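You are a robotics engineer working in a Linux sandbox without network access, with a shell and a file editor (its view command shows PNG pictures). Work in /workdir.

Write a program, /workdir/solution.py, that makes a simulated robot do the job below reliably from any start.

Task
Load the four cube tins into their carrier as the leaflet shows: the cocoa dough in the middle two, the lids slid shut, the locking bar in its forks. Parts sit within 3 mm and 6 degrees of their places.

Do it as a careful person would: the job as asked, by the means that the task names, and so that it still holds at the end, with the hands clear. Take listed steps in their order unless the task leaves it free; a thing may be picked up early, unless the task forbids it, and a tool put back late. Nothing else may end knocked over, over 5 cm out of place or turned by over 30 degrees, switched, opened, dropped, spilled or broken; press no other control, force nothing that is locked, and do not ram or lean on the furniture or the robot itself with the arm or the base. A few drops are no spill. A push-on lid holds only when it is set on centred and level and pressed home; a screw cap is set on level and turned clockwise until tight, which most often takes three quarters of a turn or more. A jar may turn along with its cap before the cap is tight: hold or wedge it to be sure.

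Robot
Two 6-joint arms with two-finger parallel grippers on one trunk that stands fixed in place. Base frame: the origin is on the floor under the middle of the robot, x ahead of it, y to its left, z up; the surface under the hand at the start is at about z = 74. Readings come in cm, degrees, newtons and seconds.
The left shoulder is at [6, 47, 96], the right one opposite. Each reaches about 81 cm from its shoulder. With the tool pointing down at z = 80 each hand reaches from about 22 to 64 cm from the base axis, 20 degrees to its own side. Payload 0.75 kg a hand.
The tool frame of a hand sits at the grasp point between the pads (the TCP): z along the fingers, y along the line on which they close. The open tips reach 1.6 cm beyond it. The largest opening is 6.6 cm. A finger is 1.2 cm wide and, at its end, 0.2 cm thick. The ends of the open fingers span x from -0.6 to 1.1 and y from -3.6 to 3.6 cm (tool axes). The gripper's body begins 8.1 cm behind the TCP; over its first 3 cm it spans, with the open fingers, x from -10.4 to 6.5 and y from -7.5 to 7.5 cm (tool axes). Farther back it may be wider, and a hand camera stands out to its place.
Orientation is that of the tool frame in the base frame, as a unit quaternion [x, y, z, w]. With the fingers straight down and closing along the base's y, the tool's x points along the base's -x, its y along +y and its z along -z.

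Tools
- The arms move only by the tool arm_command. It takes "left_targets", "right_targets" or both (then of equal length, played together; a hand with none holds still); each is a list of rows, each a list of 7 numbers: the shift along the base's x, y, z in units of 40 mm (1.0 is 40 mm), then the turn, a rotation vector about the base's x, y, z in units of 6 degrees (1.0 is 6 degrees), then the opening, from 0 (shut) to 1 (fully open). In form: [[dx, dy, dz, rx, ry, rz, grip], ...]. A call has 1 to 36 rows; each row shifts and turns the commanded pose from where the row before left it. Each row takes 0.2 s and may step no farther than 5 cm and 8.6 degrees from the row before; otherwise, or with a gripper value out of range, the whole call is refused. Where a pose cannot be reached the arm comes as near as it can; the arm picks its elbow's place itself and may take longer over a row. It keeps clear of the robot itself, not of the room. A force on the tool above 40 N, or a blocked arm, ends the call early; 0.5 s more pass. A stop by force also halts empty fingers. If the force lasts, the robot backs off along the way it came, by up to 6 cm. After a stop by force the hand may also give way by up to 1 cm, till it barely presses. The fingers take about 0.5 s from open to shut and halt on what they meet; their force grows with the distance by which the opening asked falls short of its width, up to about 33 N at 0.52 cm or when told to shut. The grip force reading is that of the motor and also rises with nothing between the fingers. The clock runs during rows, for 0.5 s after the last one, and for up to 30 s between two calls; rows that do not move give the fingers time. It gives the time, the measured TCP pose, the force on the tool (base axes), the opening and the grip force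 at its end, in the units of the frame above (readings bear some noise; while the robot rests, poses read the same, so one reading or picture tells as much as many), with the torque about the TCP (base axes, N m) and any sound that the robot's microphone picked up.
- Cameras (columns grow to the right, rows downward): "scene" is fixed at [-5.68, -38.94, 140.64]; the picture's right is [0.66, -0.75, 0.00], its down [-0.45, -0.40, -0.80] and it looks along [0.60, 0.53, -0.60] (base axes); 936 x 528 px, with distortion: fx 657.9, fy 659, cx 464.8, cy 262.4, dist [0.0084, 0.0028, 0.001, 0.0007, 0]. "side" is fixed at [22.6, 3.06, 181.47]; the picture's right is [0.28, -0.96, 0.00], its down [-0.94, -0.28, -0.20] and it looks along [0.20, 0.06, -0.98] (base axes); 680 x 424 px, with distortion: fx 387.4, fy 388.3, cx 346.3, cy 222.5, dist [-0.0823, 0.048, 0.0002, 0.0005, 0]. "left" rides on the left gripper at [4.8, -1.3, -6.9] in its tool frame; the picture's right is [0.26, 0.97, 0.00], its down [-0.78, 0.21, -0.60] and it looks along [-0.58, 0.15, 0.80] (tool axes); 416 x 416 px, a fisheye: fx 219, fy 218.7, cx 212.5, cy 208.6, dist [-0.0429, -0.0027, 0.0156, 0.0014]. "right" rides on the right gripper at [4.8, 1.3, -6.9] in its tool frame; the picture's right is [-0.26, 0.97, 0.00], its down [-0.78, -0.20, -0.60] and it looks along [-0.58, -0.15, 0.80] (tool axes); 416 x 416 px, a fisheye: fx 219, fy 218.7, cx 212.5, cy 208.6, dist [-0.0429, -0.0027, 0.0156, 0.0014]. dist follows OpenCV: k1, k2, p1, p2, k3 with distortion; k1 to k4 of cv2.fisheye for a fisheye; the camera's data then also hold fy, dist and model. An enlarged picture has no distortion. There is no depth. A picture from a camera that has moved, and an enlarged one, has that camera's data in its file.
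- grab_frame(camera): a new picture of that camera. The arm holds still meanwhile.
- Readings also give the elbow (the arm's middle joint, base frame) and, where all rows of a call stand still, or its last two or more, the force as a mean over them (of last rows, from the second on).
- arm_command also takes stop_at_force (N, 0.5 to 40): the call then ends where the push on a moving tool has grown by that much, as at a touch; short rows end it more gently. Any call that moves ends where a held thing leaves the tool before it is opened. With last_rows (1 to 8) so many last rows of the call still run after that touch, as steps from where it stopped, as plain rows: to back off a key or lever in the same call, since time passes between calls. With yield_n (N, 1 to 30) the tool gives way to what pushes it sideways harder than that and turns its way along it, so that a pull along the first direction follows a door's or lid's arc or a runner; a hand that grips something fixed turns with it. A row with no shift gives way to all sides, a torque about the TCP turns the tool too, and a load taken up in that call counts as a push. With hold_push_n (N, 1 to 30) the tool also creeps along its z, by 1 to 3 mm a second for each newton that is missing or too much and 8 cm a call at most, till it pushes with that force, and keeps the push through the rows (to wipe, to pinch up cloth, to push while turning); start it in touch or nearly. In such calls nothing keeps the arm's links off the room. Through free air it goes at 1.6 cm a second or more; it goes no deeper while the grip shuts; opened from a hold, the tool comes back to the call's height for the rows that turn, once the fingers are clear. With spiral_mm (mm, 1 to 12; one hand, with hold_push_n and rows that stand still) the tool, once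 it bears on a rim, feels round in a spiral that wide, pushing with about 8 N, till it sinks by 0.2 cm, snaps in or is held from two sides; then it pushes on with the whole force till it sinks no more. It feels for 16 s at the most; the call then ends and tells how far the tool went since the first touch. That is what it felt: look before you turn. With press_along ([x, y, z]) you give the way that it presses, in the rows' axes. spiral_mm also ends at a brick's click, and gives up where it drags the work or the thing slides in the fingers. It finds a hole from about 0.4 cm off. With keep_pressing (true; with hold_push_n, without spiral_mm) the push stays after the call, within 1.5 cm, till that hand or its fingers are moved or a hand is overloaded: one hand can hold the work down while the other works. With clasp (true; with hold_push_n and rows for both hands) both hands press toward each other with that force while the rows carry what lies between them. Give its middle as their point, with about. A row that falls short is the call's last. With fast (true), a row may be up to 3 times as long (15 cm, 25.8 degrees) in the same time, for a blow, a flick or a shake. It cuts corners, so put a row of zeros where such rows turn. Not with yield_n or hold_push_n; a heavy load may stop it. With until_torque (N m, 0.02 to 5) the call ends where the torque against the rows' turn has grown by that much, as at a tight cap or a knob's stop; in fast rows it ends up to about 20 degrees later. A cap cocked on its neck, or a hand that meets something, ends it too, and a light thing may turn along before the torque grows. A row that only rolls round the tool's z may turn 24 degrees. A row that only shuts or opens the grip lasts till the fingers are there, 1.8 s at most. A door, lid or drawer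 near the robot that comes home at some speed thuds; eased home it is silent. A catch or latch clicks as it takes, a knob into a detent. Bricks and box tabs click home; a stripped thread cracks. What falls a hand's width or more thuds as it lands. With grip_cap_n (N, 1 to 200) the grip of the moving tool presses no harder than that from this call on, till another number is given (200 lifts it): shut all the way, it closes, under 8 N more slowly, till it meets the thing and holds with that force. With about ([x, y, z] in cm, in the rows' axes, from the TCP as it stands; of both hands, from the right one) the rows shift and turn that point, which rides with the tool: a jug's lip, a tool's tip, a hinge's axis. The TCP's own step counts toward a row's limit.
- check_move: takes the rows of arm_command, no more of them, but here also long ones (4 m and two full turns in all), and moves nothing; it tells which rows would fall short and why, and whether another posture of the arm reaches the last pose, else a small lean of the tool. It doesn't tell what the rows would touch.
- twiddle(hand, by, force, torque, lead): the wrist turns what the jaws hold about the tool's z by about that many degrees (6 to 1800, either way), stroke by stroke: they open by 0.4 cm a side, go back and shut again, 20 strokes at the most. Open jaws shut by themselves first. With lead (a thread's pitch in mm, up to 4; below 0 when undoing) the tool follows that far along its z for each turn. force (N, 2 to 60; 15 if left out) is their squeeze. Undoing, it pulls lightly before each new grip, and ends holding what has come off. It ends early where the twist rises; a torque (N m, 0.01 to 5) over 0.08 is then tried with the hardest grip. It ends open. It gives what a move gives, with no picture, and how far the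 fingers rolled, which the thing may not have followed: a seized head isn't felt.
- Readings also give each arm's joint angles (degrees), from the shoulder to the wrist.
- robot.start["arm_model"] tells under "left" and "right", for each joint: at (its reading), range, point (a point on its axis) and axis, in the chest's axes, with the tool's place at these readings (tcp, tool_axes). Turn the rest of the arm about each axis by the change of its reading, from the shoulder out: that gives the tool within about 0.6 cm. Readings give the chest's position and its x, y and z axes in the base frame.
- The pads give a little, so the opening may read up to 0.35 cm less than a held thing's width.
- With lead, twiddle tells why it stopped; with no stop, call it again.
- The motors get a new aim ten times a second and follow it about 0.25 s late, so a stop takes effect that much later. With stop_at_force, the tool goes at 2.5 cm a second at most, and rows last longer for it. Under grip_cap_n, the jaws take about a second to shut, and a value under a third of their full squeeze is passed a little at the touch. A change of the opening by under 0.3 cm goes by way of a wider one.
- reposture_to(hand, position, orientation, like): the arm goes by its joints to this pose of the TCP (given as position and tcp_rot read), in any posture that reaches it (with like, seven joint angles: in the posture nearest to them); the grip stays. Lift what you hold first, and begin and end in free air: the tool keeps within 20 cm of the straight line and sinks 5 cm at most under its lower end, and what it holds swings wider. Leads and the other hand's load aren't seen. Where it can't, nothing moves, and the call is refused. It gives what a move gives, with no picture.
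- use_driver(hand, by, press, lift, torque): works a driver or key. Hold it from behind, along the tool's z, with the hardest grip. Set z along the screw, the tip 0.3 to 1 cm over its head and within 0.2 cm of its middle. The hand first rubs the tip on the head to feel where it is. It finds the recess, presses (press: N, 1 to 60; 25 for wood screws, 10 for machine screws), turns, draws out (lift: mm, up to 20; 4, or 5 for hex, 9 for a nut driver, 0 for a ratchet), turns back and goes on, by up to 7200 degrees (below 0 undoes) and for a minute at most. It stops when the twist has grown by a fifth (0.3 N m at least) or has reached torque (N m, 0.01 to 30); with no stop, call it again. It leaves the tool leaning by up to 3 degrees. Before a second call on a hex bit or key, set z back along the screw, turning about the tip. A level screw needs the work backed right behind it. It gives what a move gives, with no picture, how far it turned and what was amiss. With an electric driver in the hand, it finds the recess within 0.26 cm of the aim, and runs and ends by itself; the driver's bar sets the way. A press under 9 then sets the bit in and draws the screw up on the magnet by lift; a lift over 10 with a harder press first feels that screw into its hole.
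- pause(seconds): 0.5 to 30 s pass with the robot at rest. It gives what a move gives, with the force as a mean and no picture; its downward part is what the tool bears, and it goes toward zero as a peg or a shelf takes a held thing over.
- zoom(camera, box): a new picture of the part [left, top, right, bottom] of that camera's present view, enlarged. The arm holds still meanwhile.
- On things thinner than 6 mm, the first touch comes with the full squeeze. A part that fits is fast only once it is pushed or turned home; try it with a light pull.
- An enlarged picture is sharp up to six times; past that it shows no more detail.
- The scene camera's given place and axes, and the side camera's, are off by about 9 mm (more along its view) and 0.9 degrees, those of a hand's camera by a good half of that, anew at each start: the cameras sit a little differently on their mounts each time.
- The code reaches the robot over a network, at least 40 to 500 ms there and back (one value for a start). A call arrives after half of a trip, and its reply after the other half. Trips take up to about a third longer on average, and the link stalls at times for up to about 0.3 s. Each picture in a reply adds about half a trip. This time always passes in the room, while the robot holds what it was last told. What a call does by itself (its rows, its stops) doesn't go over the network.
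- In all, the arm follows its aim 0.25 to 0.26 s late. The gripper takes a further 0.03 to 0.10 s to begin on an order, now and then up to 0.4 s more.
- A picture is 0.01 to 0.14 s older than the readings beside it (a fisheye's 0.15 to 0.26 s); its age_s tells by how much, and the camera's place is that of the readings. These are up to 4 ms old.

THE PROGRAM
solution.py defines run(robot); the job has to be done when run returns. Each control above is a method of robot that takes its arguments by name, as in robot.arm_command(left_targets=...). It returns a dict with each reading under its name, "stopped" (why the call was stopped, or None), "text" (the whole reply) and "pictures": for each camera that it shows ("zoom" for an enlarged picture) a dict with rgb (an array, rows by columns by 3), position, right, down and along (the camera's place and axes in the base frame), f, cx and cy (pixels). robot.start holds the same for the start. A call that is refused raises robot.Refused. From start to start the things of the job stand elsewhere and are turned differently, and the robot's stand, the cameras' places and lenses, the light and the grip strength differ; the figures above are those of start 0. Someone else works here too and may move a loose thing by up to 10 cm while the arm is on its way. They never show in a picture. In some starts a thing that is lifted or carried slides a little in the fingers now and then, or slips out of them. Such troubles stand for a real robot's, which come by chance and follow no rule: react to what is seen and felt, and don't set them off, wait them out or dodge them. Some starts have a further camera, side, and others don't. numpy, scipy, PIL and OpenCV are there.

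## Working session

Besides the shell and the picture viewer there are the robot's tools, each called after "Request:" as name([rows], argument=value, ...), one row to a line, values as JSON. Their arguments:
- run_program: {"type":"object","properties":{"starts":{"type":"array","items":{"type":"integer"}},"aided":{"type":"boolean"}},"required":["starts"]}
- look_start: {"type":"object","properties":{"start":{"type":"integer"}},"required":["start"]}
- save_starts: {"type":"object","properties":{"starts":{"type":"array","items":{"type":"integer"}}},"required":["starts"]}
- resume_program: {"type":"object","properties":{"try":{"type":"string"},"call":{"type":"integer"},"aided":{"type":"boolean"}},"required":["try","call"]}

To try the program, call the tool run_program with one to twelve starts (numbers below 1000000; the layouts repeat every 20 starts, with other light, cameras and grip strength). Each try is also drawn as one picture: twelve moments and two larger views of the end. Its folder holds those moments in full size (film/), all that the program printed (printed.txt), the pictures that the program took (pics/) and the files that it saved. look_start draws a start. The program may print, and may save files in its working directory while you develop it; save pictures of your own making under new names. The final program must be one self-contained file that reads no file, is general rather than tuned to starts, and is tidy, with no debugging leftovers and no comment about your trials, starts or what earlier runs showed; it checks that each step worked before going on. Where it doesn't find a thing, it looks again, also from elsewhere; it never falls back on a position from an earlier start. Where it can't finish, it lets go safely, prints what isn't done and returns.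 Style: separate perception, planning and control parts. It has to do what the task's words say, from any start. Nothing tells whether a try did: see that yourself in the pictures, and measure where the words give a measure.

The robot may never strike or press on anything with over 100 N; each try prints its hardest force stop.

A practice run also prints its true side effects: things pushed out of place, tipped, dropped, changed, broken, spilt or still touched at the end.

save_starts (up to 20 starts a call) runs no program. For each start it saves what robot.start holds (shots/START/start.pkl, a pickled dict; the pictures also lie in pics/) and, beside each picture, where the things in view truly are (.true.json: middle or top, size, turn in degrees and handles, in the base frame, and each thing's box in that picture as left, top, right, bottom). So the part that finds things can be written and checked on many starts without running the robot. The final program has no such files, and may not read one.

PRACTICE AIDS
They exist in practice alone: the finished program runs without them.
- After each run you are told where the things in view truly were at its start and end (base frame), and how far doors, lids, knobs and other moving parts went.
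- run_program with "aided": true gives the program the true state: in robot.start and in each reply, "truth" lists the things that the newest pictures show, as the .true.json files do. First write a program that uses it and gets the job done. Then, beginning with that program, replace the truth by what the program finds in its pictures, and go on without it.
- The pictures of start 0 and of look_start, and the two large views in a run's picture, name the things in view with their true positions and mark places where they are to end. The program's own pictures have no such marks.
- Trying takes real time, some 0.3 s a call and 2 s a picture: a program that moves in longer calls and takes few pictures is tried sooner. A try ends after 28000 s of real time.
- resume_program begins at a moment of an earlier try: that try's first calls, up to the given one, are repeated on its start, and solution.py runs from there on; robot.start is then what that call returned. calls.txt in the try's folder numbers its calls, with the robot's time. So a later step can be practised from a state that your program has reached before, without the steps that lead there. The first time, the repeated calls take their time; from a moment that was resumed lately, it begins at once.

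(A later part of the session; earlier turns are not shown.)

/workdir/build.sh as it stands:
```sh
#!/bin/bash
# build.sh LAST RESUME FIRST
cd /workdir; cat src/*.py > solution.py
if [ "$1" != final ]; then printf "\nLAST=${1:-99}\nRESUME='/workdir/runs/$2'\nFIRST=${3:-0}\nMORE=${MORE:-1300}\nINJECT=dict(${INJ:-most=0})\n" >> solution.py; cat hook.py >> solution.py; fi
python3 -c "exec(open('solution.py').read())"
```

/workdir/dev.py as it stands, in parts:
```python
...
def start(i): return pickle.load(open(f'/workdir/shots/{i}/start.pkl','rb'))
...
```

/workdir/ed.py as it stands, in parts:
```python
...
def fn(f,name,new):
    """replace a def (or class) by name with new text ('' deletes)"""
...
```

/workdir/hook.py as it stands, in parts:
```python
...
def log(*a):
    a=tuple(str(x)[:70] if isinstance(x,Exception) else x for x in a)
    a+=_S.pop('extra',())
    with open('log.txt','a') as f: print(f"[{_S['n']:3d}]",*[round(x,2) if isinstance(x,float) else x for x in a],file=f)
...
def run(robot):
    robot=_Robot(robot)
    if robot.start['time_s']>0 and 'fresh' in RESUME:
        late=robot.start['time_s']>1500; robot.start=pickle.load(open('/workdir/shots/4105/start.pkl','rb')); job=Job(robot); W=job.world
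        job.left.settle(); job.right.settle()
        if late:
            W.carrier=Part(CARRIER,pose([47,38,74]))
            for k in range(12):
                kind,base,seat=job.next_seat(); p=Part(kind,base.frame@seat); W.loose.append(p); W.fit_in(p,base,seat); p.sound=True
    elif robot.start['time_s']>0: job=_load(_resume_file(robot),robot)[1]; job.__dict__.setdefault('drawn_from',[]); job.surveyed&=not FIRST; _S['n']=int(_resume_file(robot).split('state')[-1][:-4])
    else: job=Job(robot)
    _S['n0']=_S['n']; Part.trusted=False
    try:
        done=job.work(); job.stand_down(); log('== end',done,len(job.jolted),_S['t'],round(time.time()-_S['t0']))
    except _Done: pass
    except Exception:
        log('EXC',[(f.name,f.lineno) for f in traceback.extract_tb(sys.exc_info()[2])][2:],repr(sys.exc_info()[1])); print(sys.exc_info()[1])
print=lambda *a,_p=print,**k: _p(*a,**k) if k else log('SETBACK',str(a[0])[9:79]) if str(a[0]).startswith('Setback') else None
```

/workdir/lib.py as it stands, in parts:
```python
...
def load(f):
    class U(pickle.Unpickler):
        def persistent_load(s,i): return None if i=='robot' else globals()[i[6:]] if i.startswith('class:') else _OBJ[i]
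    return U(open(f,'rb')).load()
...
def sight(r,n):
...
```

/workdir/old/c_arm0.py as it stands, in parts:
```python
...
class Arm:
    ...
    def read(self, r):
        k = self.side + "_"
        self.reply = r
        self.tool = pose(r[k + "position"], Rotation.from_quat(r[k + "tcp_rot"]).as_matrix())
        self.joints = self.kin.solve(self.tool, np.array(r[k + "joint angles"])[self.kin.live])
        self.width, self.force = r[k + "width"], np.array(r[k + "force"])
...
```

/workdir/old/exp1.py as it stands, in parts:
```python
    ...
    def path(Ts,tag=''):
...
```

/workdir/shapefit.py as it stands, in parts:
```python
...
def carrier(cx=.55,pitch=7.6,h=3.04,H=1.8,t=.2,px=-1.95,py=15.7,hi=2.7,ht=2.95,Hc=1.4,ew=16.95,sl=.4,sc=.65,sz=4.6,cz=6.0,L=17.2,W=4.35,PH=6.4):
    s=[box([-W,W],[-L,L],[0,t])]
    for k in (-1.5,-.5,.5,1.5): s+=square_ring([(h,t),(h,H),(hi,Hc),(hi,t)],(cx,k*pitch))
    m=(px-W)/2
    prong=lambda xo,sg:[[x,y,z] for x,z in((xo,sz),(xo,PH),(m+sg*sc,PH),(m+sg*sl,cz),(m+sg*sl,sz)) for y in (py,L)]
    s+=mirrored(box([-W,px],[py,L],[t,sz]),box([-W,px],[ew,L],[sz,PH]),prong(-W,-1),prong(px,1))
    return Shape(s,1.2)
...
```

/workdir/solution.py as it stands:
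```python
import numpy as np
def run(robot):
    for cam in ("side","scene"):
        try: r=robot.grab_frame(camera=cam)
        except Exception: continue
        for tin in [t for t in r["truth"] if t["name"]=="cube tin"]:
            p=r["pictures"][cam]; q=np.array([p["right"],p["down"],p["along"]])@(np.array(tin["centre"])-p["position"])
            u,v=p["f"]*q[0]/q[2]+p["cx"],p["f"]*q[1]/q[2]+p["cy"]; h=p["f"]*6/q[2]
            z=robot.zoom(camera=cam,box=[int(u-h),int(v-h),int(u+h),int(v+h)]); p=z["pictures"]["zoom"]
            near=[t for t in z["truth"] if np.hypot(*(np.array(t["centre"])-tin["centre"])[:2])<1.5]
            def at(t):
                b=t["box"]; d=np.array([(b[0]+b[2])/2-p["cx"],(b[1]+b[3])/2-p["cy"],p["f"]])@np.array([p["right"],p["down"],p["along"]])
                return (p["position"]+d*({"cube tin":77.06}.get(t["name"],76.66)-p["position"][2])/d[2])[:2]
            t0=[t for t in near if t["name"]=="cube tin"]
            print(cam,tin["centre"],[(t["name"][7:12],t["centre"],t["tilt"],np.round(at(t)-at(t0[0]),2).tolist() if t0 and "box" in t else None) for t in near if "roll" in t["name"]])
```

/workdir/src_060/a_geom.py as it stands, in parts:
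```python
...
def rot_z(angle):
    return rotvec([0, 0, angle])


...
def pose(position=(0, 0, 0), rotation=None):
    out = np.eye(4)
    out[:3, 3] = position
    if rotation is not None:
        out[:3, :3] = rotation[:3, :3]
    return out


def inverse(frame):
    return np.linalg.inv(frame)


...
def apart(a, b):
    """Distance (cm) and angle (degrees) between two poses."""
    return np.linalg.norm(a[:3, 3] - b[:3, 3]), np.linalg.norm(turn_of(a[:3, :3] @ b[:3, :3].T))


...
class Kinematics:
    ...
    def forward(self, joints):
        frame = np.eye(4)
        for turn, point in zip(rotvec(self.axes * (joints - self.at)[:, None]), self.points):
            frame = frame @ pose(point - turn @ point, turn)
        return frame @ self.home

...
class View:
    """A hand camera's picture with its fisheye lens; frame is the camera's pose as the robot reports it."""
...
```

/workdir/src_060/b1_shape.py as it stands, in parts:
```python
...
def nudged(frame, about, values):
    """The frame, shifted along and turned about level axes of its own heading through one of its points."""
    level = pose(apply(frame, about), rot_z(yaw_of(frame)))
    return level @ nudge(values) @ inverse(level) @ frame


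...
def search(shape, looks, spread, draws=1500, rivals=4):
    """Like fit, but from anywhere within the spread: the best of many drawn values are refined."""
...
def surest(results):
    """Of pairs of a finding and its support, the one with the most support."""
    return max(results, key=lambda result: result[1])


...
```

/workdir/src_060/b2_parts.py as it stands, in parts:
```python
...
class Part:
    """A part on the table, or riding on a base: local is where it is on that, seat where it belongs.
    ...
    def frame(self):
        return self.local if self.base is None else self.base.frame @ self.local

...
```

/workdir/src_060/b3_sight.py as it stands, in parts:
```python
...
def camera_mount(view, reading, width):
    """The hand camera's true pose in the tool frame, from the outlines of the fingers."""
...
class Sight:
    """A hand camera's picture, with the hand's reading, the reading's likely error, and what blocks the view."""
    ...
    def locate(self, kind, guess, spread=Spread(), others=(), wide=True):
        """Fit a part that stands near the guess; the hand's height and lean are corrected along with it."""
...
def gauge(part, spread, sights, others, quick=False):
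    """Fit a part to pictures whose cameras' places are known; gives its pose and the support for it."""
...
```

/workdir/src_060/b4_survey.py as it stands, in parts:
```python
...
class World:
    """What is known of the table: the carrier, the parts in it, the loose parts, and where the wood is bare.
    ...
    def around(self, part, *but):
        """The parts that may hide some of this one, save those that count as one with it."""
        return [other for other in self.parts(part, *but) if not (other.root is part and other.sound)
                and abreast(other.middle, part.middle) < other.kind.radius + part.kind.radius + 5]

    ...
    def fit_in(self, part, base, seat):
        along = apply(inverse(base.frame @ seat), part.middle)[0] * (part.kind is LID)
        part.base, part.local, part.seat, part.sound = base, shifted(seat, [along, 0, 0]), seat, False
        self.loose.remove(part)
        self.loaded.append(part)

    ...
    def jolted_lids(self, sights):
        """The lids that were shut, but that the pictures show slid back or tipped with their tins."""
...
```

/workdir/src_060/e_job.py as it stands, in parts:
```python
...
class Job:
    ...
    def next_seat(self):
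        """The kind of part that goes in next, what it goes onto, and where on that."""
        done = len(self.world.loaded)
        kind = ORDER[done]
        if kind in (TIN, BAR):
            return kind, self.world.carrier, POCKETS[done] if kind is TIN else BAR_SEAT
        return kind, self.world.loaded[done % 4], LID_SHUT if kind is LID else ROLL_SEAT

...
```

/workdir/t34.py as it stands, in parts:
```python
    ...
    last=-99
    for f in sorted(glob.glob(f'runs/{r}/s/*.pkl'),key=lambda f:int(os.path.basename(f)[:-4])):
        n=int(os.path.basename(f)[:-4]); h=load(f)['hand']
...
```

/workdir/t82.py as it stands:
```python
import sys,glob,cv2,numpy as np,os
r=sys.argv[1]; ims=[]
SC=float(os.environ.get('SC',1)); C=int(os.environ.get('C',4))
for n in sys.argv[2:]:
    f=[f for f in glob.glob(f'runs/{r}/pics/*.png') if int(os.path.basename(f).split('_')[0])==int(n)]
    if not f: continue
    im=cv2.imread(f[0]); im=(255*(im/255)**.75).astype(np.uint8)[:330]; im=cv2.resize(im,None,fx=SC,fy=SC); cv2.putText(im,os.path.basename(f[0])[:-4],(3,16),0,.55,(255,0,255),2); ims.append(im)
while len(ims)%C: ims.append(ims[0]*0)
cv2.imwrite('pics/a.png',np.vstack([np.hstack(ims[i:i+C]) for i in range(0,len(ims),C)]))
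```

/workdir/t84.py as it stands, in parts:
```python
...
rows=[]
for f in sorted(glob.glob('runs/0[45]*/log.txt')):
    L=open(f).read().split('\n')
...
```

Request:
resume_program(try="060_start4128", call=668, aided=true)

```text
start 4128: the program ran to its end; ended at 1309 s after 10 calls; force stops 0; side effects: none; picture: runs/063_start4128/film.png
truly, at the start (base frame, cm): tin carrier middle [62.1, 16.4, 77.2], turned -89.0 degrees; cube tin middle [44.4, 40.4, 76.7], turned -82.0 degrees; frozen plain dough roll middle [44.8, 26.6, 76.4], turned -105.0 degrees; sliding lid middle [41.7, -5.4, 75.4], turned -98.0 degrees; cube tin middle [40.2, 51.0, 76.7], turned -118.0 degrees; frozen cocoa dough roll middle [41.2, 13.1, 76.4], turned -35.0 degrees; sliding lid middle [38.3, -15.2, 75.4], turned -66.0 degrees; cube tin middle [59.0, 40.8, 76.7], turned -73.0 degrees; frozen cocoa dough roll middle [39.5, 6.3, 76.4], turned 35.0 degrees; sliding lid middle [66.1, -9.6, 75.4], turned -75.0 degrees; cube tin middle [56.1, 50.0, 76.7], turned -108.0 degrees; frozen plain dough roll middle [43.0, 19.8, 76.4], turned 105.0 degrees; sliding lid middle [57.3, -10.3, 75.4], turned -89.0 degrees; locking bar middle [69.3, 13.2, 74.8], turned -89.0 degrees; dough tray middle [42.1, 16.5, 74.4], turned -105.0 degrees; valve cage middle [46.5, -28.5, 75.5], turned -90.0 degrees
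truly, at the end (base frame, cm): tin carrier middle [53.6, 16.0, 77.2], turned -97.0 degrees; cube tin middle [53.7, 12.1, 77.1], turned -97.0 degrees; frozen plain dough roll middle [52.9, 4.5, 76.7], turned -136.0 degrees; sliding lid middle [52.7, 4.5, 80.5], turned -96.0 degrees; cube tin middle [52.9, 4.6, 77.1], turned -97.0 degrees; frozen cocoa dough roll middle [53.7, 12.2, 76.7], turned -67.0 degrees; sliding lid middle [53.6, 12.1, 80.5], turned -97.0 degrees; cube tin middle [55.5, 27.3, 77.1], turned -97.0 degrees; frozen cocoa dough roll middle [54.6, 19.7, 76.7], turned 3.0 degrees; sliding lid middle [55.4, 27.2, 80.5], turned -97.0 degrees; cube tin middle [54.6, 19.7, 77.1], turned -97.0 degrees; frozen plain dough roll middle [55.5, 27.2, 76.7], turned 73.0 degrees; sliding lid middle [54.4, 19.7, 80.5], turned -97.0 degrees; locking bar middle [50.5, 16.3, 79.2], turned -97.0 degrees; valve cage middle [46.5, -28.5, 75.5], turned -90.0 degrees; filling spout middle [45.9, -40.7, 76.7], turned -90.0 degrees
side [53.7, 12.1, 77.1] [('cocoa', [53.7, 12.2, 76.7], 0, None)]
side [52.9, 4.6, 77.1] [('plain', [52.9, 4.5, 76.7], 0, None)]
side [55.5, 27.3, 77.1] [('plain', [55.5, 27.2, 76.7], 0, None)]
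side [54.6, 19.7, 77.1] [('cocoa', [54.6, 19.7, 76.7], 0, None)]
scene [53.7, 12.1, 77.1] [('cocoa', [53.7, 12.2, 76.7], 0, None)]
scene [52.9, 4.6, 77.1] [('plain', [52.9, 4.5, 76.7], 0, None)]
scene [55.5, 27.3, 77.1] [('plain', [55.5, 27.2, 76.7], 0, None)]
scene [54.6, 19.7, 77.1] [('cocoa', [54.6, 19.7, 76.7], 0, None)]
```

```bash
cd /workdir && ./build.sh final; export OMP_NUM_THREADS=1 OPENBLAS_NUM_THREADS=1; cat > t88.py <<'E'
from lib import *
import json,re
C={4110:(58.3,18,1),4111:(56.7,17.2,2),4112:(59,17.4,-4),4113:(59.6,18.2,-6),4114:(60,17.7,-7),4115:(56.6,17.3,5),4116:(57,16.7,0),4117:(59.6,17.7,-6),4118:(56.6,17.1,-5),4119:(60.3,17.4,0),4125:(57.3,17.3,-2),4128:(53.6,16,-7)}
def report(tag,W,sights):
    o=[]
    for lid in W.loaded[8:12]:
        rivals=[lid.frame@pose([-b,0,0]) for b in range(4)]+[nudged(lid.frame,[2,0,-4],[0,0,0,0,t,0]) for t in range(8,57,8)]
        r=[gauge(Part(LID,x),[.6,.2,.5,2,4,2],sights,W.around(lid)) for x in rivals]
        near=max([s for f,s in r if apart(f,lid.frame)[0]<=.5],default=0); far=max([(s,apart(f,lid.frame)[0]) for f,s in r if apart(f,lid.frame)[0]>.5],default=(0,0))
        shut=gauge(lid,[.15,.15,.15,1,1,1],sights,W.around(lid))[1]
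        o.append('%.2f/%.2f vs %.2f@%.1f'%(near,shut,*far))
    print(tag,' | '.join(o),flush=True)
if sys.argv[1]=='u':
  n0=max(int(os.path.basename(f)[:-4]) for f in glob.glob('runs/059_start4105/s/*.pkl')); S0,h=sight('059',n0)
  for s,(x,y,a) in C.items():
    fs=sorted(glob.glob(f'runs/060_start{s}/pics/*right.png'),key=lambda f:int(os.path.basename(f).split('_')[0]))[-2:]
    W=World(); W.carrier=Part(CARRIER,pose([x,y,74],rot_z(a))); job=Job.__new__(Job); job.world=W
    for k in range(13):
        kind,base,seat=job.next_seat(); p=Part(kind,base.frame@seat); W.loose.append(p); W.fit_in(p,base,seat); p.sound=k<12
    class Rb: start=pickle.load(open('shots/4105/start.pkl','rb'))
    sights=[]
    for f in fs:
        j=json.load(open(f[:-3]+'json')); j['rgb']=np.array(Image.open(f).convert('RGB')); v=View(j)
        nominal=inverse(h.kinematics.forward(h.motors))@S0.view.frame; reading=v.frame@inverse(nominal)
        h.mount=camera_mount(v,reading,6.6)[0]; S=Sight(v,h); S.reading=min((W.carrier.frame@p for p in WATCH_POSTS),key=lambda p:apart(p,reading)[0]); S.error=np.zeros(6)
        for _ in range(2):
            fix=max((W.locate(S,W.carrier,Spread(z,z,3.0,z+.3)) for z in (.5,1.2,2.0)),key=lambda f:f.support); S.tie(fix,W.carrier.frame)
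        sights.append(S)
    report(s,W,sights)
else:
  for f in sorted(glob.glob('runs/0[45]*/log.txt')):
    m=re.search(r'== end 13 (\d) ',open(f).read())
    if m and (m[1]!='0' or '/05' in f):
        r=f.split('/')[1]; ns=sorted(int(os.path.basename(f)[:-4]) for f in glob.glob(f'runs/{r}/s/*.pkl'))[-2:]; sights=[]
        for n in ns:
            S,h=sight(r,n); W=h.world
            fix=max((W.locate(S,W.carrier,Spread(z,z,3.0,z+.3)) for z in (.5,1.2,2.0)),key=lambda f:f.support); S.tie(fix,W.carrier.frame); sights.append(S)
        report(r[:3]+r[9:]+':'+m[1],W,sights)
E
time (python3 t88.py u > o0.txt 2>&1 & python3 t88.py a > o1.txt 2>&1; wait); cat o0.txt o1.txt; grep -l jolted t*.py
```

```text
4110 0.77/0.76 vs 0.50@1.3 | 0.73/0.72 vs 0.50@1.4 | 0.63/0.61 vs 0.45@3.6 | 0.68/0.65 vs 0.44@2.4
4111 0.77/0.77 vs 0.53@0.9 | 0.73/0.72 vs 0.48@1.0 | 0.68/0.68 vs 0.43@2.7 | 0.64/0.63 vs 0.41@1.5
4112 0.73/0.73 vs 0.48@1.2 | 0.72/0.72 vs 0.49@1.0 | 0.62/0.61 vs 0.45@0.8 | 0.67/0.67 vs 0.42@3.6
4113 0.76/0.76 vs 0.51@1.1 | 0.73/0.72 vs 0.52@0.6 | 0.67/0.66 vs 0.39@2.6 | 0.69/0.66 vs 0.46@1.5
4114 0.75/0.75 vs 0.52@1.1 | 0.71/0.71 vs 0.54@0.7 | 0.66/0.66 vs 0.39@0.9 | 0.67/0.66 vs 0.40@1.5
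4115 0.75/0.75 vs 0.48@1.2 | 0.74/0.73 vs 0.46@1.0 | 0.62/0.61 vs 0.61@0.6 | 0.68/0.68 vs 0.42@2.1
4116 0.76/0.76 vs 0.52@1.2 | 0.72/0.72 vs 0.54@1.0 | 0.62/0.62 vs 0.47@1.3 | 0.68/0.68 vs 0.42@1.3
4117 0.76/0.76 vs 0.34@2.2 | 0.74/0.73 vs 0.53@1.3 | 0.65/0.66 vs 0.42@2.6 | 0.67/0.65 vs 0.45@3.0
4118 0.70/0.69 vs 0.44@2.4 | 0.70/0.69 vs 0.52@1.1 | 0.59/0.60 vs 0.38@0.6 | 0.65/0.62 vs 0.43@1.0
4119 0.78/0.78 vs 0.41@3.7 | 0.74/0.74 vs 0.48@1.0 | 0.70/0.68 vs 0.52@1.2 | 0.64/0.64 vs 0.43@3.6
4125 0.75/0.74 vs 0.51@1.2 | 0.75/0.75 vs 0.53@1.3 | 0.67/0.66 vs 0.38@2.1 | 0.72/0.71 vs 0.46@1.0
4128 0.69/0.68 vs 0.46@0.9 | 0.63/0.64 vs 0.45@1.0 | 0.63/0.61 vs 0.62@0.5 | 0.66/0.64 vs 0.39@1.3
05177:0 0.75/0.75 vs 0.50@1.1 | 0.74/0.74 vs 0.52@1.4 | 0.70/0.71 vs 0.42@2.7 | 0.71/0.71 vs 0.45@1.1
05178:0 0.73/0.71 vs 0.40@2.2 | 0.75/0.73 vs 0.41@3.8 | 0.66/0.66 vs 0.41@3.7 | 0.68/0.67 vs 0.45@1.0
05179:0 0.77/0.78 vs 0.52@1.2 | 0.75/0.75 vs 0.52@1.1 | 0.69/0.69 vs 0.32@2.1 | 0.70/0.69 vs 0.47@1.0
05180:0 0.74/0.73 vs 0.49@1.2 | 0.73/0.72 vs 0.47@1.0 | 0.70/0.70 vs 0.47@0.7 | 0.66/0.65 vs 0.47@1.0
05181:0 0.75/0.75 vs 0.51@1.0 | 0.71/0.70 vs 0.51@1.0 | 0.64/0.64 vs 0.47@0.9 | 0.66/0.66 vs 0.46@0.8
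05182:0 0.71/0.71 vs 0.51@0.9 | 0.74/0.73 vs 0.46@1.0 | 0.68/0.67 vs 0.51@1.0 | 0.65/0.65 vs 0.39@3.5
05183:0 0.76/0.76 vs 0.44@3.5 | 0.73/0.72 vs 0.51@1.1 | 0.65/0.65 vs 0.40@3.1 | 0.67/0.68 vs 0.45@2.9
05184:0 0.73/0.73 vs 0.39@3.2 | 0.74/0.73 vs 0.52@1.3 | 0.74/0.73 vs 0.39@3.6 | 0.66/0.65 vs 0.44@0.8
05185:0 0.67/0.66 vs 0.39@1.9 | 0.75/0.74 vs 0.54@0.9 | 0.66/0.67 vs 0.44@0.5 | 0.71/0.71 vs 0.40@1.7
05186:0 0.75/0.75 vs 0.54@1.1 | 0.75/0.75 vs 0.33@2.3 | 0.64/0.63 vs 0.45@0.8 | 0.67/0.67 vs 0.46@1.1
05187:0 0.75/0.75 vs 0.51@1.2 | 0.71/0.70 vs 0.51@1.2 | 0.66/0.64 vs 0.42@0.7 | 0.64/0.63 vs 0.46@1.1
05188:0 0.75/0.75 vs 0.52@1.2 | 0.75/0.74 vs 0.52@1.1 | 0.68/0.68 vs 0.39@2.8 | 0.70/0.68 vs 0.44@2.4
05369:0 0.71/0.70 vs 0.48@1.3 | 0.72/0.71 vs 0.56@0.6 | 0.65/0.63 vs 0.35@2.6 | 0.60/0.59 vs 0.39@0.7
05390:0 0.75/0.75 vs 0.41@2.4 | 0.74/0.74 vs 0.38@2.3 | 0.62/0.63 vs 0.57@0.5 | 0.66/0.66 vs 0.27@2.6
05391:0 0.75/0.75 vs 0.62@0.7 | 0.71/0.69 vs 0.50@0.7 | 0.63/0.62 vs 0.42@2.2 | 0.69/0.68 vs 0.39@1.8
05393:0 0.71/0.71 vs 0.54@1.0 | 0.70/0.69 vs 0.52@1.0 | 0.67/0.65 vs 0.47@0.9 | 0.64/0.64 vs 0.41@1.7
05394:0 0.76/0.75 vs 0.43@3.6 | 0.74/0.75 vs 0.41@3.4 | 0.68/0.68 vs 0.45@0.5 | 0.67/0.66 vs 0.47@2.3
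05395:0 0.75/0.75 vs 0.34@2.4 | 0.74/0.73 vs 0.34@2.5 | 0.64/0.61 vs 0.45@0.6 | 0.65/0.62 vs 0.42@1.0
05396:0 0.71/0.71 vs 0.56@0.8 | 0.73/0.73 vs 0.52@1.2 | 0.64/0.62 vs 0.41@3.0 | 0.67/0.67 vs 0.43@1.8
05397:0 0.69/0.69 vs 0.51@1.2 | 0.72/0.71 vs 0.50@1.1 | 0.64/0.65 vs 0.52@1.2 | 0.65/0.64 vs 0.42@1.4
05398:0 0.74/0.74 vs 0.57@0.7 | 0.75/0.75 vs 0.52@1.2 | 0.64/0.63 vs 0.34@2.4 | 0.64/0.60 vs 0.27@2.1
05399:0 0.78/0.77 vs 0.52@1.2 | 0.73/0.72 vs 0.52@1.2 | 0.66/0.66 vs 0.53@1.3 | 0.69/0.68 vs 0.35@1.5
0584105:0 0.60/0.59 vs 0.47@0.5 | 0.65/0.63 vs 0.41@1.3 | 0.58/0.58 vs 0.39@1.4 | 0.63/0.60 vs 0.43@1.0
0594105:0 0.73/0.73 vs 0.51@1.0 | 0.69/0.69 vs 0.50@0.9 | 0.64/0.64 vs 0.48@1.0 | 0.68/0.67 vs 0.43@2.7
t76.py
real	1m58.177s
user	3m32.328s
sys	0m0.303s
```

```bash
cd /workdir && python3 - <<'E'
from ed import *
fn('b4_survey','jolted_lids','''    def jolted_lids(self, sights):
        """The lids that were shut, but that the pictures clearly show slid back or tipped with their tins."""
        def is_jolted(lid):
            rivals = [lid.frame @ pose([-back, 0, 0]) for back in range(4)]
            rivals += [nudged(lid.frame, [2, 0, -4], [0, 0, 0, 0, tip, 0]) for tip in range(8, 57, 8)]
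            _, moved = surest(gauge(Part(LID, rival), [0.6, 0.2, 0.5, 2, 4, 2], sights, self.around(lid)) for rival in rivals)
            _, still = gauge(lid, [0.15, 0.15, 0.15, 1, 1, 1], sights, self.around(lid))
            return moved > still + 0.08

        return [part for part in self.loaded if part.kind is LID and is_jolted(part)]
''')
E
grep -n -A14 "def jolted_lids" src/b4_survey.py; cat > t89.py <<'E'
import glob,os,json,sys
r='runs/'+sys.argv[1]
ps=sorted((int(os.path.basename(f).split('_')[0]),os.path.basename(f)[:-4]) for f in glob.glob(r+'/pics/*.png') if not os.path.basename(f).startswith('000'))
print(' '.join(p[1].replace('_left','L').replace('_right','R')+('@'+','.join('%.0f'%x for x in json.load(open(f'{r}/pics/{p[1]}.json'))['position'][:2]) if 'left' in p[1] else '') for p in ps if int(sys.argv[2])<p[0]<int(sys.argv[3])))
E
python3 t89.py 060_start4117 440 800; echo; python3 t89.py 060_start4125 690 900
```

```text
78:    def jolted_lids(self, sights):
79-        """The lids that were shut, but that the pictures clearly show slid back or tipped with their tins."""
80-        def is_jolted(lid):
81-            rivals = [lid.frame @ pose([-back, 0, 0]) for back in range(4)]
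82-            rivals += [nudged(lid.frame, [2, 0, -4], [0, 0, 0, 0, tip, 0]) for tip in range(8, 57, 8)]
83-            _, moved = surest(gauge(Part(LID, rival), [0.6, 0.2, 0.5, 2, 4, 2], sights, self.around(lid)) for rival in rivals)
84-            _, still = gauge(lid, [0.15, 0.15, 0.15, 1, 1, 1], sights, self.around(lid))
85-            return moved > still + 0.08
86-
87-        return [part for part in self.loaded if part.kind is LID and is_jolted(part)]
88-
89-    def missing(self):
90-        known = [part.kind for part in self.loaded + self.loose]
91-        return [kind for kind, count in STOCK.items() if known.count(kind) < count]
92-
454L@55,15 457L@33,5 460L@34,6 462L@34,6 466L@34,6 468L@56,25 470L@55,25 472L@56,25 474L@56,25 478L@56,25 481L@56,24 485L@38,19 487L@37,19 489L@38,19 491L@38,19 495L@38,19 497L@57,32 499L@56,32 501L@56,33 505L@57,32 509L@57,32 513L@58,32 517R 519R 521R 525R 527R 532R 536L@32,-4 539L@32,-5 541L@32,-5 543L@32,-5 547L@33,-5 549L@43,7 551L@43,7 553L@43,7 555L@44,6 557L@45,6 559L@47,6 561L@49,6 564L@49,6 568R 571R 573R 577R 579R 584R 588L@32,-2 590L@33,-3 592L@33,-3 594L@33,-2 598L@33,-2 600L@44,14 603L@44,14 605L@44,14 607L@45,14 609L@46,14 611L@48,14 613L@50,13 619L@50,13 622L@37,43 631L@31,42 634L@48,42 636L@49,26 638L@46,10 640L@31,15 643R 645R 648L@31,39 650L@37,27 653L@41,48 657L@36,43 659L@36,43 661L@36,43 663L@36,43 667L@36,43 669L@45,14 671L@44,14 673L@44,14 675L@45,14 677L@46,14 679L@48,14 681L@50,13 684L@50,13 689R 691R 693R 695R 699R 701R 706R 710L@39,1 712L@39,0 714L@39,0 718L@39,1 722L@39,1 725L@44,22 727L@45,22 729L@45,22 731L@46,22 733L@47,22 735L@49,22 737L@51,21 740L@51,21 744R 746R 748R 750R 754R 756R 761R 766L@39,1 768L@39,0 770L@39,1 772L@39,1 776L@39,0 778L@46,29 780L@46,29 782L@46,29 784L@47,29 786L@49,29 788L@51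,29 790L@53,28 793L@53,29 797L@51,30 799L@51,29

691R 693R 695R 697R 699R 701R 703R 705R 707R 709R 711R 713R 715R 718R 720R 722R 724R 726R 728R 730R 732R 734R 736R 738R 740R 742R 744R 746R 748R 750R 752R 754R 756R 759R 761R 763R 765R 767R 769R 771R 773R 775R 777R 779R 781R 783R 785R 787R 789R 791R 793R 795R 797R 799R 802R 808L@53,21 810L@41,21 819L@36,41 821L@52,41 823L@53,26 825L@51,9 827L@35,15 830R 832R 836L@33,26 838L@33,12 840L@46,29 845L@42,26 847L@42,25 849L@42,25 854L@42,25 856L@53,24 858R 860R 862R 864R 866R 868R 870R 872R 875R 877R 879R 881R 883R 885R 887R 889R 891R 893R 896R 898R
```

```bash
cd /workdir && SC=0.8 C=5 python3 t82.py 060_start4117 605 609 611 613 619 681 622 790 793 799; cp pics/a.png pics/b.png; SC=0.8 C=5 python3 t82.py 060_start4125 705 707 761 763 808; python3 -c "
import cv2,numpy as np
cv2.imwrite('pics/a.png',np.vstack([cv2.imread('pics/b.png'),cv2.imread('pics/a.png')]))"; python3 t89.py 060_start4125 560 692
```

```text
562L@39,2 564L@39,2 566L@39,2 568L@39,2 572L@39,2 574L@43,28 576L@43,28 578L@44,28 580L@43,28 582L@44,28 584L@46,28 586L@48,28 589L@49,28 592L@49,28 596L@37,26 598L@36,26 600L@37,26 602L@37,26 604L@36,26 606L@37,26 608L@36,26 610L@37,26 615L@37,26 622L@47,25 633L@31,42 635L@48,42 637L@49,27 639L@46,10 641L@31,16 644R 646R 650L@37,25 652L@37,11 654L@50,29 659L@41,26 661L@42,25 663L@41,25 665L@42,26 667L@42,26 672L@42,26 674L@52,25 676R 678R 681R 683R 685R 687R 689R 691R
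```

View /workdir/pics/a.png

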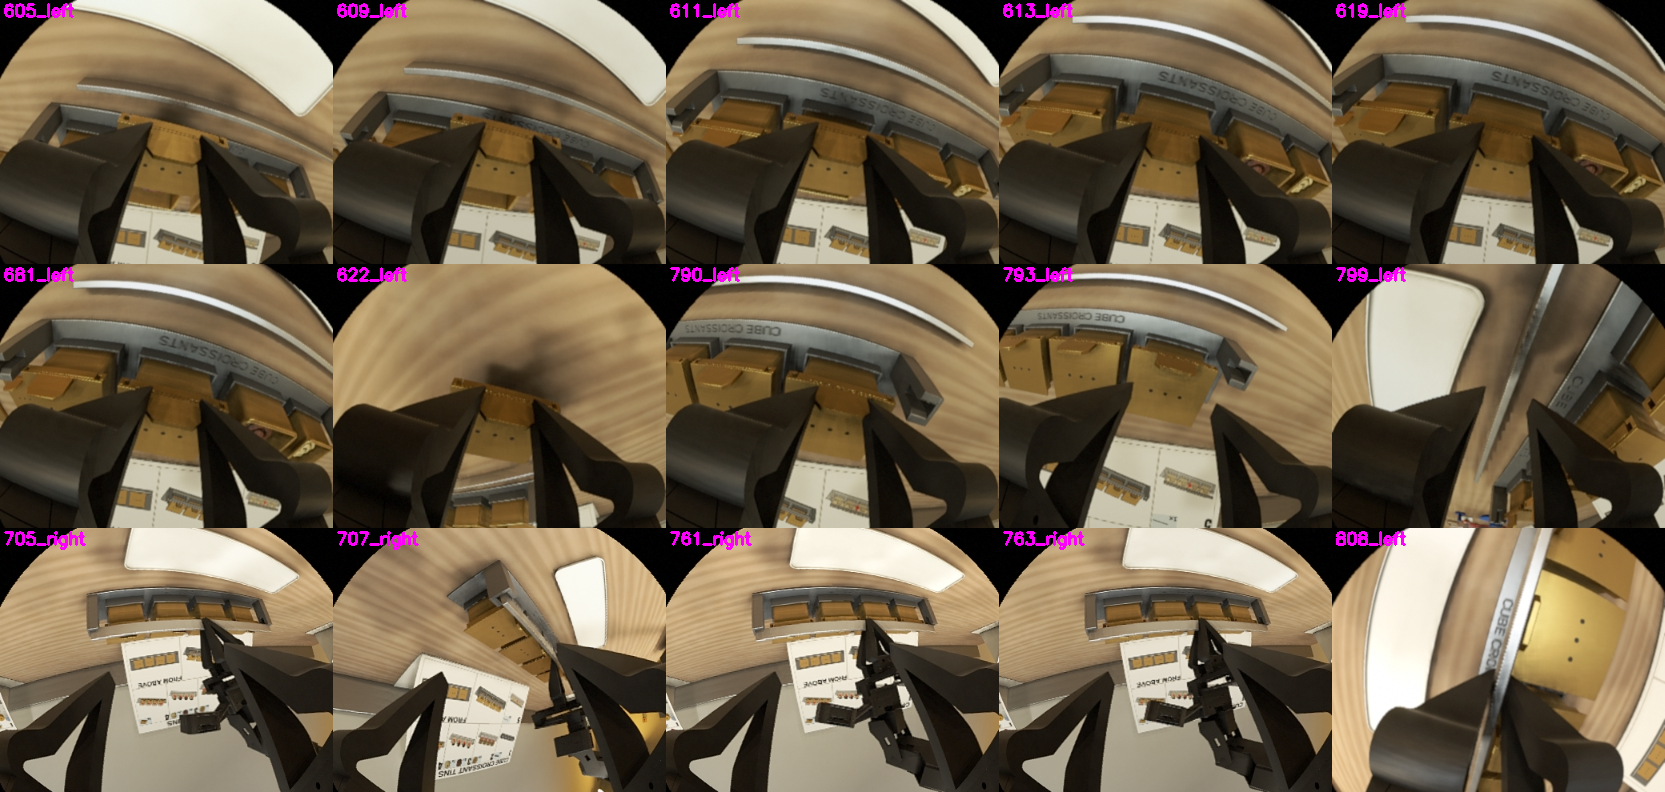

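```bash
cd /workdir && ./build.sh final && rm -rf src_064 && cp -r src src_064 && wc -l solution.py && head -32 solution.py && grep -n -E "open\(|pickle|truth|log\(|TODO|start ?[0-9]|trial" solution.py | grep -v "np.log\|is_open" ; grep -n "#" solution.py | grep -v "# [=-]" | cut -c1-150; awk 'length>130' solution.py | wc -l; python3 -m pyflakes solution.py 2>&1 | head
```

```text
2242 solution.py
"""Load four cube tins into their carrier: tins, then dough rolls, then sliding lids, then the locking bar.

Perception fits models of the parts to the edges in the hand cameras' pictures. Planning chooses grasps and free places.
Control lines the hands up by sight. The job takes one step at a time, looks whether it worked, and surveys the table
anew after a setback. Lengths are in cm and angles in degrees.
"""

import copy
import itertools
from collections import namedtuple

import cv2
import numpy as np
from scipy import ndimage, optimize
from scipy.spatial import ConvexHull
from scipy.spatial.transform import Rotation


# ============================================================================
# Geometry: rigid poses (4 x 4, cm), cameras, arm kinematics
# ============================================================================

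def rotvec(degrees):
    return Rotation.from_rotvec(np.asarray(degrees, float), degrees=True).as_matrix()


def rot_x(angle):
    return rotvec([angle, 0, 0])


def rot_y(angle):
    return rotvec([0, angle, 0])
20:# Geometry: rigid poses (4 x 4, cm), cameras, arm kinematics
208:# Perception: shapes made of convex solids, and their fit to a picture's edges
457:# The parts. Each frame has its origin under the part's middle, z up, and x the
458:# way that the lids slide.
482:ROLL_SEAT = pose([-0.03, 0, 0.3])  # a little short, as the lid pushes the tin on through its play
632:# Finding parts in a picture
892:# The whole table, from several pictures
1110:# Planning: clearances, grasps and free places. A choice is None where nothing will do.
1115:ROLL_LANDING = (0, 0, -2.9)  # a roll that lands leaning comes to rest over this point of its axis
1116:OVER_ROLL = (0.7, -0.7, 6.0)  # from a roll's top to where the camera sees into the tin
1118:BAR_TRAIL = 21.0  # a bar that is drawn by its end pivots about the point this far behind
1463:# Control: one arm, steered through its joints' friction
1683:        if part.kind is BAR:  # its edges tell little of the hand's height, and nothing of the place along it
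1771:            if part.kind is not BAR:  # seen from so low, its face mirrors the table
1911:# The job
1919:PATIENCE = 40  # steps and setbacks in a row that bring no further part in
1920:TROUBLES = (Setback, ValueError, IndexError)  # a fit to a picture that shows too little can fail outright
0
python3.13: No module named pyflakes
```

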